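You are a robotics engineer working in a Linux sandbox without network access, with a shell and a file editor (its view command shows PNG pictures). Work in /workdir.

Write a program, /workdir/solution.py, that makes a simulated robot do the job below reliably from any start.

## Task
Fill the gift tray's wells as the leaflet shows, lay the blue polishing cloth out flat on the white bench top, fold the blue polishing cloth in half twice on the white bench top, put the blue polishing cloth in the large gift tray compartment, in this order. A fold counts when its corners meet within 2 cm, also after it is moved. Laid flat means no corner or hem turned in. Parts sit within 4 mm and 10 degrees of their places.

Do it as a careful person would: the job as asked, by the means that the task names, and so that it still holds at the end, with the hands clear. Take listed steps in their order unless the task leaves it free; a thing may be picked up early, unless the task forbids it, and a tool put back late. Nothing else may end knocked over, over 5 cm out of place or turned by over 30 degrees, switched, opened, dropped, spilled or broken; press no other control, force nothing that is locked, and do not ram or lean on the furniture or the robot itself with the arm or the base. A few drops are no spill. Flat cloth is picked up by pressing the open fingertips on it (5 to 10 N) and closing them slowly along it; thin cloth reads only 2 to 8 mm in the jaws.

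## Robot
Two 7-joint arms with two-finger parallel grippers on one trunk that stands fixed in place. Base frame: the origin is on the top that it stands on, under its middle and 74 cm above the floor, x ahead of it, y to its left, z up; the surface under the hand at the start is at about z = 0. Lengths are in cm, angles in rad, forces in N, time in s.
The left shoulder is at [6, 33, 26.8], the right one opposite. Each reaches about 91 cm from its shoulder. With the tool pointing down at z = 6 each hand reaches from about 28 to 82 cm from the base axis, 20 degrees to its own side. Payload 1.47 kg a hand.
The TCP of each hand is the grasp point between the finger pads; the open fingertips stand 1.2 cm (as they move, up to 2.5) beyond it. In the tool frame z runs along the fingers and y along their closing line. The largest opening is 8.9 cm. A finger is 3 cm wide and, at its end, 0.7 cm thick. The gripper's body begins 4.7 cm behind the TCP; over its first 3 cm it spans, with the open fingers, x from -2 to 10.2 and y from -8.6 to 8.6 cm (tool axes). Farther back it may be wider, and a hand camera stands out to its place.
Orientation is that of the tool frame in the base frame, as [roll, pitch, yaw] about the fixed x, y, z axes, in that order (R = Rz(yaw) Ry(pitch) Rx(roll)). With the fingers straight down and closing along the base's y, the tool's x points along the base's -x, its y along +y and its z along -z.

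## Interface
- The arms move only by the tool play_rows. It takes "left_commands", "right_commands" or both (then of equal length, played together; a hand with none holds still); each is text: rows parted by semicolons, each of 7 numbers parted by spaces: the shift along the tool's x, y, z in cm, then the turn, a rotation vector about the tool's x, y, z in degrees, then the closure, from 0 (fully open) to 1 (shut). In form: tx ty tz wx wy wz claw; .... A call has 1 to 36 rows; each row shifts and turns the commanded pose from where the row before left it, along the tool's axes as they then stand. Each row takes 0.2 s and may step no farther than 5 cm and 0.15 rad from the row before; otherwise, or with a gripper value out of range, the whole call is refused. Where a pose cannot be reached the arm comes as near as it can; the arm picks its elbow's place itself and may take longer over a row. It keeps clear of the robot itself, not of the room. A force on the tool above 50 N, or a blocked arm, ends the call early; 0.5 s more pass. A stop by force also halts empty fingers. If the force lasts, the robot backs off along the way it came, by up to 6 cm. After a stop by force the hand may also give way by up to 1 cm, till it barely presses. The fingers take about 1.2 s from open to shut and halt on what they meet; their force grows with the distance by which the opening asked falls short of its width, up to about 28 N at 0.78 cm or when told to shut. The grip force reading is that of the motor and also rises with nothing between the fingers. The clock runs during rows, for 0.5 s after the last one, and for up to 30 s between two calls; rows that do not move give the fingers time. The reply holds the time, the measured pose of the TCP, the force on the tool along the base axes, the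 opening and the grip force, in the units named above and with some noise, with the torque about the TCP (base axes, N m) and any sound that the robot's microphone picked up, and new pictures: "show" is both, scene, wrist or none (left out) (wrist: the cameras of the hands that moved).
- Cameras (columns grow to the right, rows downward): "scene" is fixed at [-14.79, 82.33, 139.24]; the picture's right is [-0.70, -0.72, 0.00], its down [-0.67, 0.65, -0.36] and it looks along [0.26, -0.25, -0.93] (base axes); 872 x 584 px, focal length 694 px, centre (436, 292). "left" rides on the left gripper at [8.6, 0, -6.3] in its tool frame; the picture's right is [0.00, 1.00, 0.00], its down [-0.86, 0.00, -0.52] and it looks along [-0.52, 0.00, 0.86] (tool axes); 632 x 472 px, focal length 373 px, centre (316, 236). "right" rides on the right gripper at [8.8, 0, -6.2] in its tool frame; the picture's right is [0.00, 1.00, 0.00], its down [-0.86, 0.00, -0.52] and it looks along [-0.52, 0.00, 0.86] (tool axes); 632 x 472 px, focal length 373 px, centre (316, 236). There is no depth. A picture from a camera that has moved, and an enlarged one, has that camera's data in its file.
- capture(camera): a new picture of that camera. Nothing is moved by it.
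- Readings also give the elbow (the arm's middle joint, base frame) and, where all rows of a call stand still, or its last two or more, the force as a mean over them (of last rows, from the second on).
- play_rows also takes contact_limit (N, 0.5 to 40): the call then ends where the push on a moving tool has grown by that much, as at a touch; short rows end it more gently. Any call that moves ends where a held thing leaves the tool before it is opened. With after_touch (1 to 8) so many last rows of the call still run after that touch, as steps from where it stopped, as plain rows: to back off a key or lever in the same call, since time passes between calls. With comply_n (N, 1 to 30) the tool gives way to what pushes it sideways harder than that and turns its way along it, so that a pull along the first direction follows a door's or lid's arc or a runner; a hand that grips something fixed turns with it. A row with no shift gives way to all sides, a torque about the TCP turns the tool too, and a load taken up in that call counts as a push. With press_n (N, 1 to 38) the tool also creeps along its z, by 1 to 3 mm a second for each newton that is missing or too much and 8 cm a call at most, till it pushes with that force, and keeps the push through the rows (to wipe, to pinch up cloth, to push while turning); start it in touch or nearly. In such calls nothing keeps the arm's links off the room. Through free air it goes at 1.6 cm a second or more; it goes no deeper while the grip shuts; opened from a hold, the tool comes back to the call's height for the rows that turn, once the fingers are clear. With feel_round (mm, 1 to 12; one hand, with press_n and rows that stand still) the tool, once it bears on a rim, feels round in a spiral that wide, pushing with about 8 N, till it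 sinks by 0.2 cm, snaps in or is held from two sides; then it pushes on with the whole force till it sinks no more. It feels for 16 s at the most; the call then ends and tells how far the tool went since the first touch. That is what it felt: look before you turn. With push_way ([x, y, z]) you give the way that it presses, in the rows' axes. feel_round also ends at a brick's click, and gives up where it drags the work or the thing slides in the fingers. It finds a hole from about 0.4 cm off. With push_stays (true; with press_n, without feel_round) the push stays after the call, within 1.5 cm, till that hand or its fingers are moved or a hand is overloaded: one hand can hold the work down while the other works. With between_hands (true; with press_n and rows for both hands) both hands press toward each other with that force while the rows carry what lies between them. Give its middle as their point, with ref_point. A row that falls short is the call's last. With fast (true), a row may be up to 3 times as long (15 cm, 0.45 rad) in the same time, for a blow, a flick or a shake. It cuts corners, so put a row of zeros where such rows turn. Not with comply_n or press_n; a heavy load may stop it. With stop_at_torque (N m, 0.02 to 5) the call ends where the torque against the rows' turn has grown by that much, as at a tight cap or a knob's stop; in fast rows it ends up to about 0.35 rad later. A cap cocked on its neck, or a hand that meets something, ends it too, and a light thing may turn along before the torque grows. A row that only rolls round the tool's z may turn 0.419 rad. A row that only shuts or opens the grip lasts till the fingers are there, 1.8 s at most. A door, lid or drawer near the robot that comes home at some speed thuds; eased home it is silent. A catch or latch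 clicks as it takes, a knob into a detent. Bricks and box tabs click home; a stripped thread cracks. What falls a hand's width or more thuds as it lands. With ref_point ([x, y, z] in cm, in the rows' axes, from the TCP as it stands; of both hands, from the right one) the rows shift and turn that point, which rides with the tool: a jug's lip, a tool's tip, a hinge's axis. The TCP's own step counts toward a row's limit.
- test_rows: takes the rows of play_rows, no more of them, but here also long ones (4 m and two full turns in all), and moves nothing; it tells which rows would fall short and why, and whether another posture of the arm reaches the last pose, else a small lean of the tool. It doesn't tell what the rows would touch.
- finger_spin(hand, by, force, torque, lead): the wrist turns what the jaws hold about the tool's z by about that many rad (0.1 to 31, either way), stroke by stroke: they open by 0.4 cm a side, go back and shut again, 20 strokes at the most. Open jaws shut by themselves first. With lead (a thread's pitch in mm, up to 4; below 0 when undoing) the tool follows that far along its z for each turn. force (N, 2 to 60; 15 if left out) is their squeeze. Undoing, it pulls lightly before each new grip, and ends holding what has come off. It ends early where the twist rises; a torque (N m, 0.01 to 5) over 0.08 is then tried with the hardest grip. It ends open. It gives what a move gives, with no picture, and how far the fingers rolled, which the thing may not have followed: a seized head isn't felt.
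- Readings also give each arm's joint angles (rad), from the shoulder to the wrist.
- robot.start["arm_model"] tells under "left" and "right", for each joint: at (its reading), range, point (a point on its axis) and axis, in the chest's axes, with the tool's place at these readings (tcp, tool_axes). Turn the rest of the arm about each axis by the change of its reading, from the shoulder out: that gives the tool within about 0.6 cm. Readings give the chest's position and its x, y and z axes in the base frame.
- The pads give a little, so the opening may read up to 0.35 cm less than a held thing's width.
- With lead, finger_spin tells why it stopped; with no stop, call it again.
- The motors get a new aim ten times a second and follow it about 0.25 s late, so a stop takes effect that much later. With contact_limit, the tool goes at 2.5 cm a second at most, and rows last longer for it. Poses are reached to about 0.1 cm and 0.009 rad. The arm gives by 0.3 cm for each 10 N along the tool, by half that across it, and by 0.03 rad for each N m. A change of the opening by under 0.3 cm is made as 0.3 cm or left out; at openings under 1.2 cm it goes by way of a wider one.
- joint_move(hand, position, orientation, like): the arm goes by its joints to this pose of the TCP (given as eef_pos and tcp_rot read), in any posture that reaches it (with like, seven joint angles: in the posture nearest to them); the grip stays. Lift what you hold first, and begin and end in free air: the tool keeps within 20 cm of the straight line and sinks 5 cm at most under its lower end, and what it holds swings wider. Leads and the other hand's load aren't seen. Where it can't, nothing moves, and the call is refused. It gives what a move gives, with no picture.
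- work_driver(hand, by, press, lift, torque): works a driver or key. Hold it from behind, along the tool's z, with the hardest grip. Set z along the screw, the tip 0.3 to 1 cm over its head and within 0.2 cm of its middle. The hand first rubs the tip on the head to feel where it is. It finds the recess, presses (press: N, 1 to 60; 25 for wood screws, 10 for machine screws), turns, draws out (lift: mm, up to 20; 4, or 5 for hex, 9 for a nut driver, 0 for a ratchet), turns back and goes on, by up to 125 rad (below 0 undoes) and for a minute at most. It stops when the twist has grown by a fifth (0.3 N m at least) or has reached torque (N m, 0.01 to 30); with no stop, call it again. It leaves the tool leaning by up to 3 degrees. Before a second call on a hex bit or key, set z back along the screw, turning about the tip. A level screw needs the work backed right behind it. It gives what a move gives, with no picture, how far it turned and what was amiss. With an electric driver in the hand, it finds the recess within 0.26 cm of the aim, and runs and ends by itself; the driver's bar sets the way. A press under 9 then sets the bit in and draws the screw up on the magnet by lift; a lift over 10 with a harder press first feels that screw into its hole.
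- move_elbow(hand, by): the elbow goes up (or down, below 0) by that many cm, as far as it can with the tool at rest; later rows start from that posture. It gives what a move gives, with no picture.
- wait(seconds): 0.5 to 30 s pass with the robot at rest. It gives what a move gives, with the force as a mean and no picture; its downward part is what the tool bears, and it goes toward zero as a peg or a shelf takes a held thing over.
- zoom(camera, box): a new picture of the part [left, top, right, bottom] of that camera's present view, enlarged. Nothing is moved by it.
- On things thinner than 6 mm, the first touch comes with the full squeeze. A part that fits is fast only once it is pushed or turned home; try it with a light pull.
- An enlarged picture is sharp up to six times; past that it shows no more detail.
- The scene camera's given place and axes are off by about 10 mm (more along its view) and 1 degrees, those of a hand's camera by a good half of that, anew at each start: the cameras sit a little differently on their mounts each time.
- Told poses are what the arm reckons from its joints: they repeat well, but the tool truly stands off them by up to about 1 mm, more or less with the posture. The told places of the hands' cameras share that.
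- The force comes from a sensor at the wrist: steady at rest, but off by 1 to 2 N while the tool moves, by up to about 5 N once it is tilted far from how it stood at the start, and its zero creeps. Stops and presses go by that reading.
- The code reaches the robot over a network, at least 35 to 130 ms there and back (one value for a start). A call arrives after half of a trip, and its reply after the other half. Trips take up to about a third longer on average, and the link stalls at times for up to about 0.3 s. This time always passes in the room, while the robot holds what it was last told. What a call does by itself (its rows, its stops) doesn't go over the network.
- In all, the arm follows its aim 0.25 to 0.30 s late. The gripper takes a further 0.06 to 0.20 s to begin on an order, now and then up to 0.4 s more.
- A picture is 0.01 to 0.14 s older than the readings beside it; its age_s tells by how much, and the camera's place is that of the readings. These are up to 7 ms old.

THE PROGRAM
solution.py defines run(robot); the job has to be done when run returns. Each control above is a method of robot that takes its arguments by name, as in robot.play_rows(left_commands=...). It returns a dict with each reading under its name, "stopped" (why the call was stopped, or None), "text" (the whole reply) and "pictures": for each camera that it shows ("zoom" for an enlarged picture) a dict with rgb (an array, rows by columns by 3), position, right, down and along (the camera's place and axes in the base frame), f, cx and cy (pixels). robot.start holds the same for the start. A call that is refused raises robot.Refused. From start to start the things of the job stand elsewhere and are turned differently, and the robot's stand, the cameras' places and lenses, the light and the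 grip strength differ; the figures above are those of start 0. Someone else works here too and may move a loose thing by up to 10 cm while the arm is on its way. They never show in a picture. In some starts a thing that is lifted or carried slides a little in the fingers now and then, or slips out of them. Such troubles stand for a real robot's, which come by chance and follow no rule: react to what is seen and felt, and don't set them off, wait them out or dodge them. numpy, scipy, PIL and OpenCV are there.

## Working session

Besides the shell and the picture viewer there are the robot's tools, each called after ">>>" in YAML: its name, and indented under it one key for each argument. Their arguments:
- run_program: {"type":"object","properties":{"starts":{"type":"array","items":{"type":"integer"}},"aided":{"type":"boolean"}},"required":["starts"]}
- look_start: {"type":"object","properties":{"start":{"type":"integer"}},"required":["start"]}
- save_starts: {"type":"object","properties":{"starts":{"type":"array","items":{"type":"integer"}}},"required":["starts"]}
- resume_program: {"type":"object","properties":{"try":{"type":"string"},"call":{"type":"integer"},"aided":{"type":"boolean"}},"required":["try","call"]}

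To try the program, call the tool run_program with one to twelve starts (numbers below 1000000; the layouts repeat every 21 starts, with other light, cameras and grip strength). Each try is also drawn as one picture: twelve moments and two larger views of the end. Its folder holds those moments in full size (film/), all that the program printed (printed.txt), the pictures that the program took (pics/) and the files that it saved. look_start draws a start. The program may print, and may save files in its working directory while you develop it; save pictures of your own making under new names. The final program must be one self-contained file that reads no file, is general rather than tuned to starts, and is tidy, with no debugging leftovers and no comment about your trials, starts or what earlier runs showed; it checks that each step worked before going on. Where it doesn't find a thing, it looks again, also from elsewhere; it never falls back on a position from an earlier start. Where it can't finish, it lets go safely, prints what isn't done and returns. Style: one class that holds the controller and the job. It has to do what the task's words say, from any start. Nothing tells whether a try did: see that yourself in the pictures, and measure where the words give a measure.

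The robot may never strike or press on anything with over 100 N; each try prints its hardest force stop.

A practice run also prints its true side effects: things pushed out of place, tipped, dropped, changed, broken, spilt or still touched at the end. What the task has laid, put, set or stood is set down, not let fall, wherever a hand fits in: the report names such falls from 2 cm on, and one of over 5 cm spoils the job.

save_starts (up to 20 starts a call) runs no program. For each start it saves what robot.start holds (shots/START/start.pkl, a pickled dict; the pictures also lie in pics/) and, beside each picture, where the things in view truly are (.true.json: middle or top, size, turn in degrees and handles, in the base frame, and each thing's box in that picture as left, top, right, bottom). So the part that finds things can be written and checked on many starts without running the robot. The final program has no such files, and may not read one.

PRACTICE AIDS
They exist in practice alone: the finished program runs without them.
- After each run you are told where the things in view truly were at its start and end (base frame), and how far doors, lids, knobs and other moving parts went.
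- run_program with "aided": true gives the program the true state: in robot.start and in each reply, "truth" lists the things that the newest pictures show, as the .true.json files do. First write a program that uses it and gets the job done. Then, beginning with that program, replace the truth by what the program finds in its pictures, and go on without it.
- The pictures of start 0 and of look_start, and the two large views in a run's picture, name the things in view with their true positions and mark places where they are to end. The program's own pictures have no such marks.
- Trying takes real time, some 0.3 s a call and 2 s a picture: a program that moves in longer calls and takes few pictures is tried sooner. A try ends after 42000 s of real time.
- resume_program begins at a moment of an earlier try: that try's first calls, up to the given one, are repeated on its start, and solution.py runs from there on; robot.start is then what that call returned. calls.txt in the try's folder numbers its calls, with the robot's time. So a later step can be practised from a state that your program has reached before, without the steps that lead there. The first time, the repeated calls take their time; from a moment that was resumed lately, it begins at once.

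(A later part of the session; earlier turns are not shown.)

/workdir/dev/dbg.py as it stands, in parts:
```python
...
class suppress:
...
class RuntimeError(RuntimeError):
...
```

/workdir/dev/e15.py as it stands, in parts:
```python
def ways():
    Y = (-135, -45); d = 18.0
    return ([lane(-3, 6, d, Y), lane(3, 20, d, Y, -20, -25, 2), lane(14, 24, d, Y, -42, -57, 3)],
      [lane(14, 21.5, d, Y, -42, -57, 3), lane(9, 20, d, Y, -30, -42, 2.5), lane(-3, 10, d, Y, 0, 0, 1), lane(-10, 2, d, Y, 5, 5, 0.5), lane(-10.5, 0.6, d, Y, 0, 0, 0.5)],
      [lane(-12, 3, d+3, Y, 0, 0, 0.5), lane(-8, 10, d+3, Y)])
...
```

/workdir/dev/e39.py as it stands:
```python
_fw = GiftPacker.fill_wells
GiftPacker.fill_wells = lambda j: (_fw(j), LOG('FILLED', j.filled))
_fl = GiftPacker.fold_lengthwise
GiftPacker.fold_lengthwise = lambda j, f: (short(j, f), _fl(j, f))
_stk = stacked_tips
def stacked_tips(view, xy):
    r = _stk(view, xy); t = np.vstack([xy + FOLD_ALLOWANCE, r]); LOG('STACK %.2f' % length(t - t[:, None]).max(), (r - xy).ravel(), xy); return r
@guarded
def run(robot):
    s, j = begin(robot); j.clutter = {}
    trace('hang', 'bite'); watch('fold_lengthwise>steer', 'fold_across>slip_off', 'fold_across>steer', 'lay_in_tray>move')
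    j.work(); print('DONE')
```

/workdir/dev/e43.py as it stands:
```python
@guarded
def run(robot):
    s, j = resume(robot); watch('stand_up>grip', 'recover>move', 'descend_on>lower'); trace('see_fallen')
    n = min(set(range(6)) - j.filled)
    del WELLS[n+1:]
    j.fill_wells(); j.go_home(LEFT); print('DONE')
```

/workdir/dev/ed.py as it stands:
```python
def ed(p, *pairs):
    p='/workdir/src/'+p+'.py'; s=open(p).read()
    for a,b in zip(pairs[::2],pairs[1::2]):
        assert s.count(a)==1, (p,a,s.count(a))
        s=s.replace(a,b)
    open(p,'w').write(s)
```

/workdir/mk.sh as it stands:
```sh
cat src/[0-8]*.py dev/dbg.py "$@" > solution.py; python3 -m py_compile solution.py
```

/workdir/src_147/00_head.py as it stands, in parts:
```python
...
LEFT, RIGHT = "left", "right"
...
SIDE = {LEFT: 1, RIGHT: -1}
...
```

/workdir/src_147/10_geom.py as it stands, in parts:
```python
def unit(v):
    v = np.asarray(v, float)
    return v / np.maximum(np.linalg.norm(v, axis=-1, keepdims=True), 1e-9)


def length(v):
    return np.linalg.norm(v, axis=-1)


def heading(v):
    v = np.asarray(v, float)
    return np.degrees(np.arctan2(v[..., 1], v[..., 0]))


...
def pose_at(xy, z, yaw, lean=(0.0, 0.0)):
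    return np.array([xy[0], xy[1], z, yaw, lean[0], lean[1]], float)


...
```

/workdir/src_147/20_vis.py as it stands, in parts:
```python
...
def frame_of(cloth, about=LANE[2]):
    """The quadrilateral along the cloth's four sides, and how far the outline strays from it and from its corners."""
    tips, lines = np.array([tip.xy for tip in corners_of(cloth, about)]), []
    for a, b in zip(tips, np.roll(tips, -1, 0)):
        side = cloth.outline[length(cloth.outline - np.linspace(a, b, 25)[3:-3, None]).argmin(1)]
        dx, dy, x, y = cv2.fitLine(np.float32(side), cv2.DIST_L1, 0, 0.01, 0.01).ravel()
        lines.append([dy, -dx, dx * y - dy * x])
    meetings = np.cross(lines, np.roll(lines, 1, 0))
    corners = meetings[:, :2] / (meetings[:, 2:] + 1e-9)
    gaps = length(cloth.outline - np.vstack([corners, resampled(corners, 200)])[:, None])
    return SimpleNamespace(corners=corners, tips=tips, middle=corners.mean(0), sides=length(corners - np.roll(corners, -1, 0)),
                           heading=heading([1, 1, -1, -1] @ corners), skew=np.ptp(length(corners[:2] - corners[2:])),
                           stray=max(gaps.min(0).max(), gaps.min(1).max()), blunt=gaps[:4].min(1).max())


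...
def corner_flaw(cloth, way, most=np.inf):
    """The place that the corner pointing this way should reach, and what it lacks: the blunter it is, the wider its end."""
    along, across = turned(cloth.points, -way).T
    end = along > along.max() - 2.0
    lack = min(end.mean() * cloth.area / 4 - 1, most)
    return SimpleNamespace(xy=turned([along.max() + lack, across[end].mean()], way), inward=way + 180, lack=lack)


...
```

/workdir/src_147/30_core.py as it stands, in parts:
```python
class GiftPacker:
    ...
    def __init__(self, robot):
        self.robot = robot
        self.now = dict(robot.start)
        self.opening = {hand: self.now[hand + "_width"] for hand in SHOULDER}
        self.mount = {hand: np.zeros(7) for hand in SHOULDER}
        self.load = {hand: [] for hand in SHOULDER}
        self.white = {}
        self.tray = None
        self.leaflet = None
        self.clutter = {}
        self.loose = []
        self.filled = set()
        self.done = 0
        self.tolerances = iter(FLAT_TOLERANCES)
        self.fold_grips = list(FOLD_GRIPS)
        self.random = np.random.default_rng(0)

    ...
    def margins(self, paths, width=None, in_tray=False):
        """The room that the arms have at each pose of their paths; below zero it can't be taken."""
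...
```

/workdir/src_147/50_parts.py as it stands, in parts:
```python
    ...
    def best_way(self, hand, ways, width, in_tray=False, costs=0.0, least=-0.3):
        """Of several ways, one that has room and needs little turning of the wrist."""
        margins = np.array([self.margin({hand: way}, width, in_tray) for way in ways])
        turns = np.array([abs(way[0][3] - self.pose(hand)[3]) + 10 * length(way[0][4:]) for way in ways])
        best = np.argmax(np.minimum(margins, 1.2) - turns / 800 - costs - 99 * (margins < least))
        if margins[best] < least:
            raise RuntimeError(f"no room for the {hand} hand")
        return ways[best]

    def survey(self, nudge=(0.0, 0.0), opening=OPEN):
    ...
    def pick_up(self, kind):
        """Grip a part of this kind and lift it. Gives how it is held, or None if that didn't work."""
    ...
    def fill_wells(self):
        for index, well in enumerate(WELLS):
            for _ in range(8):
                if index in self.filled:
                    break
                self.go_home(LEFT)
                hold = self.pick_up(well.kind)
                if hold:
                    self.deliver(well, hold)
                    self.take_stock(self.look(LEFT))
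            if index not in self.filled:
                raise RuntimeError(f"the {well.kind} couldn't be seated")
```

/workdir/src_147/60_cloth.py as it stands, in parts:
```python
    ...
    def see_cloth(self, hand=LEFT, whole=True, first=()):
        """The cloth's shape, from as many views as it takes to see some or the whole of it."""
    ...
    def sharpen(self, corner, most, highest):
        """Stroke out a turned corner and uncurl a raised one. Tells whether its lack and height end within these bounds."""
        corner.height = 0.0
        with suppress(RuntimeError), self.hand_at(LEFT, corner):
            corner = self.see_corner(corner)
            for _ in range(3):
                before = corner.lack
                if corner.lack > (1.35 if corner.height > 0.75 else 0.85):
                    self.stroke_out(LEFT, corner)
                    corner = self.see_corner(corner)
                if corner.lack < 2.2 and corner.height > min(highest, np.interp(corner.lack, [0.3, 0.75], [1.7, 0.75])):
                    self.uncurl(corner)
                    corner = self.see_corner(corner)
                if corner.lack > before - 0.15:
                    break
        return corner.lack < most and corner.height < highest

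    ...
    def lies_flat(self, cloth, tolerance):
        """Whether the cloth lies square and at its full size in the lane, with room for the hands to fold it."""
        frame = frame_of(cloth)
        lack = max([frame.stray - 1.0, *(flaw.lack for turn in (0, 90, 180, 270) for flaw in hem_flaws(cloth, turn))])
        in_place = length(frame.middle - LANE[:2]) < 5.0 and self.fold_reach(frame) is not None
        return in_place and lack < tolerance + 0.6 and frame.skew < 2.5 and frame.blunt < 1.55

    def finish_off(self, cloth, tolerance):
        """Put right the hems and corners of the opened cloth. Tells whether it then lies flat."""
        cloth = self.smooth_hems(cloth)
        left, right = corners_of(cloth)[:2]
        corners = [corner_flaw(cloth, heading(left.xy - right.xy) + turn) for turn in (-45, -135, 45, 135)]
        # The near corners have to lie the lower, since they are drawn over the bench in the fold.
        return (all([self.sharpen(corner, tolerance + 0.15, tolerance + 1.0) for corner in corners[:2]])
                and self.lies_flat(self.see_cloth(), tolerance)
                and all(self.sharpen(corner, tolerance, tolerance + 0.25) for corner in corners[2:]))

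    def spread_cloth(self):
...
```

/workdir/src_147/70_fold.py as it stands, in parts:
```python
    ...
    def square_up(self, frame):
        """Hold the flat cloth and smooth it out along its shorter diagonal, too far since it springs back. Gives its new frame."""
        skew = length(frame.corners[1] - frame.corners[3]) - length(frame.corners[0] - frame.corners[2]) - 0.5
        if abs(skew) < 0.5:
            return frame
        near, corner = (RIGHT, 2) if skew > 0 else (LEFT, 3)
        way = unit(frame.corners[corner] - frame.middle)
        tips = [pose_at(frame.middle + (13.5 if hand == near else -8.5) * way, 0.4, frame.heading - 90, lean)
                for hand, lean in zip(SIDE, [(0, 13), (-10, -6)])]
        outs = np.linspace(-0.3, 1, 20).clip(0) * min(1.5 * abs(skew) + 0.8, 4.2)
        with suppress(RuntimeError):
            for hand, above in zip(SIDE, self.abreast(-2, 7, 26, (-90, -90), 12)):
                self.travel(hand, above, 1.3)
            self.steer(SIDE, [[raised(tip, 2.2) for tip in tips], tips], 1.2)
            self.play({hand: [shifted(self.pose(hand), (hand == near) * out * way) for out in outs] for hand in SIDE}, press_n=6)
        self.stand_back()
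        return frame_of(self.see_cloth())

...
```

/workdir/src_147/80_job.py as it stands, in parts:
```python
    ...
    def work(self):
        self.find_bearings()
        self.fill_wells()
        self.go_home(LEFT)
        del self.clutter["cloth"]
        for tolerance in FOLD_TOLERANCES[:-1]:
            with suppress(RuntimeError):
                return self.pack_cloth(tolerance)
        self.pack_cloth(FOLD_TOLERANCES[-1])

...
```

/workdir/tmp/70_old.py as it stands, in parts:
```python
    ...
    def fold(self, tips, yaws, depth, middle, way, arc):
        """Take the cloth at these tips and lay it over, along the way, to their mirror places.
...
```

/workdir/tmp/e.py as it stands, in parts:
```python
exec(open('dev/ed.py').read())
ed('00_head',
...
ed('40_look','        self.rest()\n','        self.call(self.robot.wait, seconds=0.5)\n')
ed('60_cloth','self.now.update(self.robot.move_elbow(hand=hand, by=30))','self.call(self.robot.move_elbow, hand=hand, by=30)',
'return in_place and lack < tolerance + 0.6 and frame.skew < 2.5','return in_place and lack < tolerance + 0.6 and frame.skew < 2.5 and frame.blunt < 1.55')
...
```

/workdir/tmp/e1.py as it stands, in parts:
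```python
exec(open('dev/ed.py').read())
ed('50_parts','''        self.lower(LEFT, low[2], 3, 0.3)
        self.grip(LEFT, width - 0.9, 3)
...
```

```bash
cd /workdir && cat dev/gs.py dev/rs.py; python3 dev/gs.py '147_*' | tail -30; python3 dev/rs.py '147_*' | cut -c1-330
```

```text
exec(open('/workdir/dev/ds.py').read())
# gap story of each fold
np.set_printoptions(precision=1,floatmode='fixed',sign=' ')
for r in dataset(sys.argv[1:]):
    def d(C,h): return np.r_[turned((C[0]-C[1])[:2],-h)[::-1],turned((C[3]-C[2])[:2],-h)[::-1]][[0,2,1,3]]
    f=frame_of(shape(r.flat_f)); s=f'{r.name:8}{r.par} k{np.diff(length(f.corners[:2]-f.corners[2:]))[0]:4.1f}'
    if hasattr(r,'laid'): s+=f' laid{d(r.laid,-24)}'
    if hasattr(r,'bench'): s+=f' bench{d(r.bench,90)*[1,-1,1,1]} pair{(r.bench[2:].mean(0)-r.bench[:2].mean(0))} G{gap(r.bench):.1f}'
    for k in ('edge2','tray'):
        if hasattr(r,k): s+=f' {gap(getattr(r,k)):.1f}'
    print(s)
import glob,re,sys
# round by round: O/L, true openness, hem strokes, corner looks
for pat in sys.argv[1:]:
  for f in sorted(glob.glob(f'/workdir/runs/{pat}/log.txt')):
    out=[]; who=''; fresh=False; hs=False
    for l in open(f):
        if l.startswith('#'):
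            who=l
            if ('draw_out>bite>pinch' in l or 'take_tip>bite>pinch' in l): out.append('| O'); fresh=True
            if re.search('lay_again>bite>pinch l|lay_again>.*pinch l',l): out.append('| L'); fresh=True
            if 'fold_lengthwise>pinch l' in l: out.append('| FOLD')
            if 'lay_in_tray>take' in l and out[-1]!='TRAY': out.append('TRAY')
        if l.startswith('CLOTH') and 'take_trailing' not in who and (fresh or hs): out.append('%d%%'%(100*float(l.split('open ')[1].split()[0]))); fresh=hs=False
        if l.startswith('SMOOTH'):
            a=int(l.split()[1])
            if a%90: out.append('s')
            elif not hs: out.append({0:'hF',90:'hL',-90:'hR'}.get(a,'hN')); hs=True
        if l.startswith('UNCURL'): out.append('u')
        if l.startswith('CORNER'):
            w=l.split(); tag={'45':'fl','-45':'fr','135':'nl','-135':'nr'}.get(w[1],'?')
            if len(w)>6 and int(w[6][1])%2: tag=tag.upper()
            out.append((tag if out[-1] not in 'su' else '')+'%.1f/%.1f'%(float(w[3]),max(0,float(w[5]))))
        if 'RAISE' in l and out: out.append('!'+('NR' if 'no room' in l else l.split('RAISE ')[1][:22].replace(' ','_')))
        if 'bite False' in l: out.append('miss')
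    print(f.split('start')[-1][:-8],' '.join(out).replace('0.','.'))
147_124 hshs k 0.8 laid[ 0.7  1.5  3.1 -1.2]
147_124 shsh k 0.9 laid[ 1.0  2.0 -0.8 -0.1] bench[ 0.6  0.4 -0.4 -0.6] pair[ 0.8  0.2  0.0] G1.3 1.9 1.2
147_125 hshs k 3.1 laid[ 1.8  1.4  2.7 -1.0] bench[ 2.3  0.9  2.2 -0.5] pair[ 0.5  0.7  0.4] G3.2 3.3 3.3
147_126 shsh k 0.5 laid[ 0.8  0.6  0.5 -0.6] bench[ 0.5 -0.2 -0.4 -0.2] pair[ 0.2 -0.3  0.7] G0.9 1.5 0.9
147_127 shsh k 0.5 laid[ 0.0  1.2 -0.2 -0.1] bench[-0.1  0.3 -0.2  0.2] pair[ 0.9  0.1  0.8] G1.4 1.9 1.2
147_128 hshs k 2.8 laid[ 0.0  0.0 -0.2 -0.2] bench[ 0.1 -0.8 -0.6  0.2] pair[ 0.6 -0.1  0.8] G1.2 1.8 1.5
147_129 hshs k 0.3 laid[ 0.0  0.8  0.1 -0.0] bench[-0.1 -0.1 -0.5 -0.1] pair[ 0.1 -0.1  0.7] G1.2 1.9 1.5
147_130 shsh k 0.2 laid[ 1.5  0.8 -1.1 -0.6] bench[ 1.4  0.3 -1.3 -0.7] pair[ 1.7  0.2  0.8] G2.9 3.1 2.5
147_131 hshs k 2.4 laid[ 0.4  0.7 -0.4 -1.1] bench[ 0.3 -0.1 -0.7 -0.7] pair[ 0.9 -0.5  0.7] G1.6 1.2 1.1
147_132 shsh k 0.8 laid[ 0.1  1.0 -1.5 -1.0] bench[ 0.1 -0.0 -0.8 -0.3] pair[ 0.2 -0.5  0.5] G1.4 1.4 1.1
147_133 hshs k 3.6 laid[-2.2  1.0 -1.9 -0.2] bench[-0.2 -0.4 -2.6  0.2] pair[-1.1  2.0  0.4] G3.7 4.1 9.1
147_133 hshs k 2.1 laid[-0.9 -0.2 -0.9 -0.4] bench[-0.7 -0.6 -1.5 -0.5] pair[ 0.1  0.5  0.1] G1.7 1.9 2.2
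147_135 shsh k 0.0 laid[-0.5  0.4 -1.0 -0.1] bench[-0.4  0.2 -0.4 -0.1] pair[ 0.4 -0.2  0.1] G0.9 0.5 0.4
124 | O 98% FL.6/.0 fr.3/.0 | L 96% fl.5/.8 FR.7/.9 u 1.7/1.5 | L 97% FL.4/.0 fr.5/1.0 nl.3/.0 NR1.9/.4 s !NR | L 97% fl.2/.7 FR1.0/1.4 u .3/.4 NL.6/1.0 nr-.1/.5 | FOLD !the_cloth's_corners_do | O 46% | O 51% | L 33% | O !NR 31% | O 51% | L 37% | O 72% | L 83% hF !NR !NR 96% fl.1/.3 FR.4/.9 NL1.2/.9 u 1.2/.3 nr.0/.3 | L 97% FL1.
125 | O 93% hF 97% FL1.1/.3 s 1.1/.4 fr.5/.0 | L 99% fl.3/.4 FR.6/1.0 NL1.1/.3 s .6/.5 nr.3/.3 | FOLD TRAY
126 | O 95% FL.3/.4 fr.3/.5 | L 96% fl.4/.5 FR.3/.0 | L miss 96% fl.4/.4 FR.3/.0 | L 98% FL.3/.6 fr.5/1.2 nl.3/.0 NR.3/.4 | FOLD TRAY
127 | O 94% hF 96% FL.5/.0 fr.5/.0 nl.0/.0 NR.4/.2 | FOLD TRAY
128 | O 96% FL1.0/.2 s 1.0/.0 fr.1/.0 | L 99% fl.2/.0 FR.2/.5 NL1.1/.4 s .6/.5 nr.5/.8 | FOLD TRAY
129 | O 84% hR 85% FL.3/.2 !NR !NR hF !NR !NR !NR 86% hR 89% FL.4/.2 !NR !NR hF !NR !NR !NR !NR 90% FL.4/.1 !NR | O 83% hF !NR 83% hL 83% hR 94% fl.3/.0 FR1.1/.9 u 1.4/1.1 | L 74% | L 87% hF 94% !NR fl.4/.0 !NR | L 50% | O 88% hF 97% hL 97% fl.4/.2 FR1.4/.0 s 1.6/.0 | L 90% hF 89% FL.2/.0 fr.2/.0 | L 89% hF !NR !NR !NR 89% fl.3/
130 | O 75% | L 79% !NR hF 77% fl2.5/.5 s 2.0/.5 s 1.3/.0 s 1.5/1.0 u 2.4/1.3 FR.2/.7 | L 82% hL 80% hR !the_right_hand_fell_sh 80% FL.6/.6 fr.2/.0 !NR !NR !NR hL 79% FL.6/.7 fr.2/.1 | O 49% | L 34% | O !the_left_hand_fell_sho 40% | O !NR 51% | O 91% !NR !NR FL.5/.0 fr.7/1.3 u .5/.7 | L 96% fl-.4/.0 FR1.2/.5 s .9/.7 s .9/.6 | L 
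131 | O 78% | L 98% fl.3/.5 FR.4/.6 NL.2/.0 nr.3/.0 | FOLD TRAY
132 | O 51% | O 52% | O 89% hF 91% hF 90% hL 91% hR 92% hR 92% FL.3/.7 fr.1/.0 nl-.1/.0 NR.3/.0 | FOLD TRAY
133 | O 96% FL1.2/.2 s 1.1/.3 fr.3/.5 | L 96% fl.6/.0 FR.5/.0 NL.9/.7 s .5/.5 nr.2/.0 | FOLD TRAY !the_cloth_isn't_folded !NR | O 51% | O 53% | O 56% | O 82% hF 84% FL.5/.7 fr.1/.1 | L 97% fl.2/.6 FR1.1/1.4 u .4/.4 NL.5/.0 nr.2/.3 | FOLD TRAY
134 
135 | O 76% | L 93% fl.5/.3 FR.5/.8 | L 81% hF !NR !NR !NR 94% hF 98% FL1.8/.6 s 1.7/.7 fr.4/.8 | L 96% fl.3/.5 FR.6/.7 | L 97% FL1.3/.9 u 2.2/1.6 fr-.3/.4 | L 97% fl.4/.7 FR.6/.6 | L 99% FL1.6/1.3 s !NR fr.5/1.3 | L 97% fl.3/.7 FR.6/.4 | L 99% FL.8/1.4 u .3/.8 fr.5/1.3 u 1.2/.8 nl.1/.0 NR.6/.0 | FOLD TRAY
```

```bash
cd /workdir && cat > tmp/p1.py <<'EOF'
exec(open('dev/ed.py').read())
ed('20_vis', "skew=np.ptp(length(corners[:2] - corners[2:])),", "skew=np.diff(length(corners[:2] - corners[2:]))[0],")
ed('60_cloth', "corner.height > min(highest, np.interp(corner.lack, [0.3, 0.75], [1.7, 0.75])):", "corner.height > (0.75 if corner.lack > 0.95 else highest):",
'''        """Whether the cloth lies square and at its full size in the lane, with room for the hands to fold it."""
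''', '''        """Whether the cloth lies at its full size in the lane, with room to fold it and no skew that can't be smoothed out."""
''',
'''        return in_place and lack < tolerance + 0.6 and frame.skew < 2.5 and frame.blunt < 1.55
''', '''        square = 0.5 - tolerance < frame.skew < 2.5 and np.ptp(frame.sides) < 2.1 and frame.blunt < 1.55
        return in_place and square and lack < tolerance + 0.6
''',
'''        corners = [corner_flaw(cloth, heading(left.xy - right.xy) + turn) for turn in (-45, -135, 45, 135)]
        # The near corners have to lie the lower, since they are drawn over the bench in the fold.
        return (all([self.sharpen(corner, tolerance + 0.15, tolerance + 1.0) for corner in corners[:2]])
                and self.lies_flat(self.see_cloth(), tolerance)
                and all(self.sharpen(corner, tolerance, tolerance + 0.25) for corner in corners[2:]))
''', '''        *far, near_left, near_right = [corner_flaw(cloth, heading(left.xy - right.xy) + turn) for turn in (-45, -135, 45, 135)]
        # The near corners have to be the sharper and lower, since they are drawn over the bench in the fold.
        return (all([self.sharpen(corner, max(tolerance, 1.15) + 0.15, tolerance + 1.0) for corner in far])
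                and self.lies_flat(self.see_cloth(), tolerance)
                and self.sharpen(near_left, min(tolerance + 0.2, 1.3), tolerance + 0.25)
                and self.sharpen(near_right, max(tolerance - 0.35, 0.8), tolerance + 0.25))
''')
ed('70_fold', '''        """Hold the flat cloth and smooth it out along its shorter diagonal, too far since it springs back. Gives its new frame."""
        skew = length(frame.corners[1] - frame.corners[3]) - length(frame.corners[0] - frame.corners[2]) - 0.5
        if abs(skew) < 0.5:
            return frame
        near, corner = (RIGHT, 2) if skew > 0 else (LEFT, 3)
        way = unit(frame.corners[corner] - frame.middle)
        tips = [pose_at(frame.middle + (13.5 if hand == near else -8.5) * way, 0.4, frame.heading - 90, lean)
                for hand, lean in zip(SIDE, [(0, 13), (-10, -6)])]
        outs = np.linspace(-0.3, 1, 20).clip(0) * min(1.5 * abs(skew) + 0.8, 4.2)
''', '''        """Hold a skewed cloth and smooth it out along its shorter diagonal, too far since it springs back. Gives its new frame."""
        if frame.skew < 1.0:
            return frame
        way = unit(frame.corners[2] - frame.middle)
        tips = [pose_at(frame.middle + out * way, 0.4, frame.heading - 90, lean) for out, lean in [(-8.5, (0, 13)), (13.5, (-10, -6))]]
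        outs = np.linspace(-0.3, 1, 20).clip(0) * 1.53 * frame.skew
''', "(hand == near) * out * way", "(hand == RIGHT) * out * way")
ed('50_parts', '''        if margins[best] < least:
            raise RuntimeError(f"no room for the {hand} hand")
        return ways[best]
''', '''        if margins[best] >= least:
            return ways[best]
        # The heap of cloth is soft: where nothing else will do, the fingers may brush it.
        farther = [row for row in self.clutter["cloth"] if length(row[:2] - ways[0][-1][:2]) > 7]
        if farther == self.clutter["cloth"]:
            raise RuntimeError(f"no room for the {hand} hand")
        self.clutter["cloth"] = farther
        return self.best_way(hand, ways, width, in_tray, costs, least)
''', '''                hold = self.pick_up(well.kind)
                if hold:
''', '''                hold = None
                with suppress(RuntimeError):
                    hold = self.pick_up(well.kind)
                if hold:
''')
ed('30_core', "self.clutter = {}", 'self.clutter = {"cloth": [], "laundry": []}')
ed('80_job', '''del self.clutter["cloth"]''', '''self.clutter["cloth"] = []''')
EOF
python3 tmp/p1.py; grep -n "clutter" dev/e39.py dev/st.py dev/off.py dev/dbg.py; sed -i 's/j.clutter = {}/j.clutter.pop("shirt")/' dev/e39.py; cat dev/st.py; tail -12 runs/147_start134/log.txt | cut -c1-200; grep -n "cap" runs/147_start134/log.txt | tail -6
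```

```text
dev/e39.py:10:    s, j = begin(robot); j.clutter = {}
dev/st.py:7:    p=pickle.load(open(fs[-1],'rb'))['job']; S[run.split('start')[1]]={k:p[k] for k in ('mount','white','tray','leaflet','clutter','filled','loose')}
dev/st.py:12:    if len(j.filled) == 6: j.clutter.pop('cloth', None)
dev/dbg.py:43:    j.clutter['shirt'] = [(20, -8, 11, 11)]
import sys,glob,pickle
# states for resuming: RUN_startN[:call] ...
S={}
for a in sys.argv[1:]:
    run,call=(a+':99999').split(':')[:2]
    fs=[f for f in sorted(glob.glob(f'/workdir/runs/{run}/c*.pkl'),key=lambda f:int(f.split('/c')[-1][:-4])) if int(f.split('/c')[-1][:-4])<=int(call)]
    p=pickle.load(open(fs[-1],'rb'))['job']; S[run.split('start')[1]]={k:p[k] for k in ('mount','white','tray','leaflet','clutter','filled','loose')}
open('/workdir/dev/state.py','w').write('STATE = _pk.loads(%r)\n'%pickle.dumps(S)+'''import os, re
START = re.findall(r'start(\\d+)', os.getcwd())[-1]
def resume(robot):
    s, j = begin(robot); vars(j).update(STATE[START])
    if len(j.filled) == 6: j.clutter.pop('cloth', None)
    return s, j
''')
    part, way = self.approach(kind, width + 1.5)
                ~~~~~~~~~~~~~^^^^^^^^^^^^^^^^^^^
  File "solution.py", line 984, in approach
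    way = np.array(self.way_onto(known, opening))
                   ~~~~~~~~~~~~~^^^^^^^^^^^^^^^^
  File "solution.py", line 966, in way_onto
    return self.best_way(LEFT, square + askew, opening, part.floor > 0, costs)
           ~~~~~~~~~~~~~^^^^^^^^^^^^^^^^^^^^^^^^^^^^^^^^^^^^^^^^^^^^^^^^^^^^^^
  File "solution.py", line 838, in best_way
    raise RuntimeError(f"no room for the {hand} hand")
<run_path>.RuntimeError: no room for the left hand

45:#58 cap left work>fill_wells>pick_up>look
48:#62 cap left work>fill_wells>deliver>seat>look
55:#70 cap left work>fill_wells>look
58:#74 cap left work>fill_wells>pick_up>approach>look
63:#80 cap left work>fill_wells>pick_up>look
69:#86 cap left work>fill_wells>look
```

```bash
cd /workdir && sed -i 's/\* 1.53 \* frame.skew/* 1.5 * frame.skew/' src/70_fold.py && sed -i "s/j.clutter.pop('cloth', None)/j.clutter['cloth'] = []/" dev/st.py && python3 dev/st.py 147_start134:86 && sh mk.sh dev/state.py dev/e43.py && tail -3 runs/147_start134/calls.txt | cut -c1-100
```

```text
85 127.7 s wait
86 127.8 s capture
87 129.7 s play_rows
```

>>> resume_program:
  try: "147_start134"
  call: 86
  aided: true

```text
start 134: the program ran to its end; ended at 207 s after 49 calls; force stops 0; side effects: none; picture: runs/148_start134/film.png
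truly, at the start (base frame, cm): gift tray middle [14.2, 80.5, 1.1], turned -94.0 degrees; napkin ring middle [25.6, 55.0, 1.4], turned -91.0 degrees; thimble middle [38.7, 29.5, 1.4], turned -56.0 degrees; napkin ring middle [37.0, 64.6, 1.4], turned -52.0 degrees; pill pot middle [31.5, 32.2, 1.6], turned -99.0 degrees; brooch mount middle [14.2, 96.0, 1.3], turned -99.0 degrees; blue polishing cloth middle [19.5, 44.7, 1.6], its own corners [[13.6, 49.4, 0.1], [9.6, 43.4, 1.0], [29.2, 41.0, 0.1], [22.7, 53.4, 0.1]], 26% lying open; white bench top top [29.6, 19.2, 0.0], turned -90.0 degrees; large gift tray compartment top [7.9, 80.9, 0.4], turned -94.0 degrees; yellow t-shirt middle [19.9, -7.1, 3.2], its own corners (two of the hem, then the upper outer ends) [[12.0, -7.5, 0.1], [19.2, -6.7, 0.1], [24.8, -16.9, 0.1], [14.4, 0.6, 0.1]], the middle of its top edge [28.3, -9.3, 0.5], 20% lying open
truly, at the end (base frame, cm): gift tray middle [14.2, 80.5, 1.1], turned -94.0 degrees; thimble middle [38.7, 29.5, 1.4], turned -56.0 degrees; pill pot middle [27.2, 85.9, 2.1], turned -161.0 degrees; polish phial middle [26.8, 79.6, 3.1], turned -127.0 degrees; brooch mount middle [26.4, 73.1, 1.8], turned -94.0 degrees; white bench top top [29.6, 19.2, 0.0], turned -90.0 degrees; large gift tray compartment top [7.9, 80.9, 0.4], turned -94.0 degrees; yellow t-shirt middle [19.9, -7.1, 3.2], its own corners (two of the hem, then the upper outer ends) [[12.0, -7.5, 0.1], [19.2, -6.7, 0.1], [24.8, -16.9, 0.1], [14.4, 0.6, 0.1]], the middle of its top edge [28.3, -9.3, 0.5], 20% lying open; leaflet middle [51.9, 72.7, 13.3], turned -87.0 degrees
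DONE
```

```bash
cd /workdir && sh mk.sh dev/e39.py && cp -r src src_149
```

```text
(no output)
```

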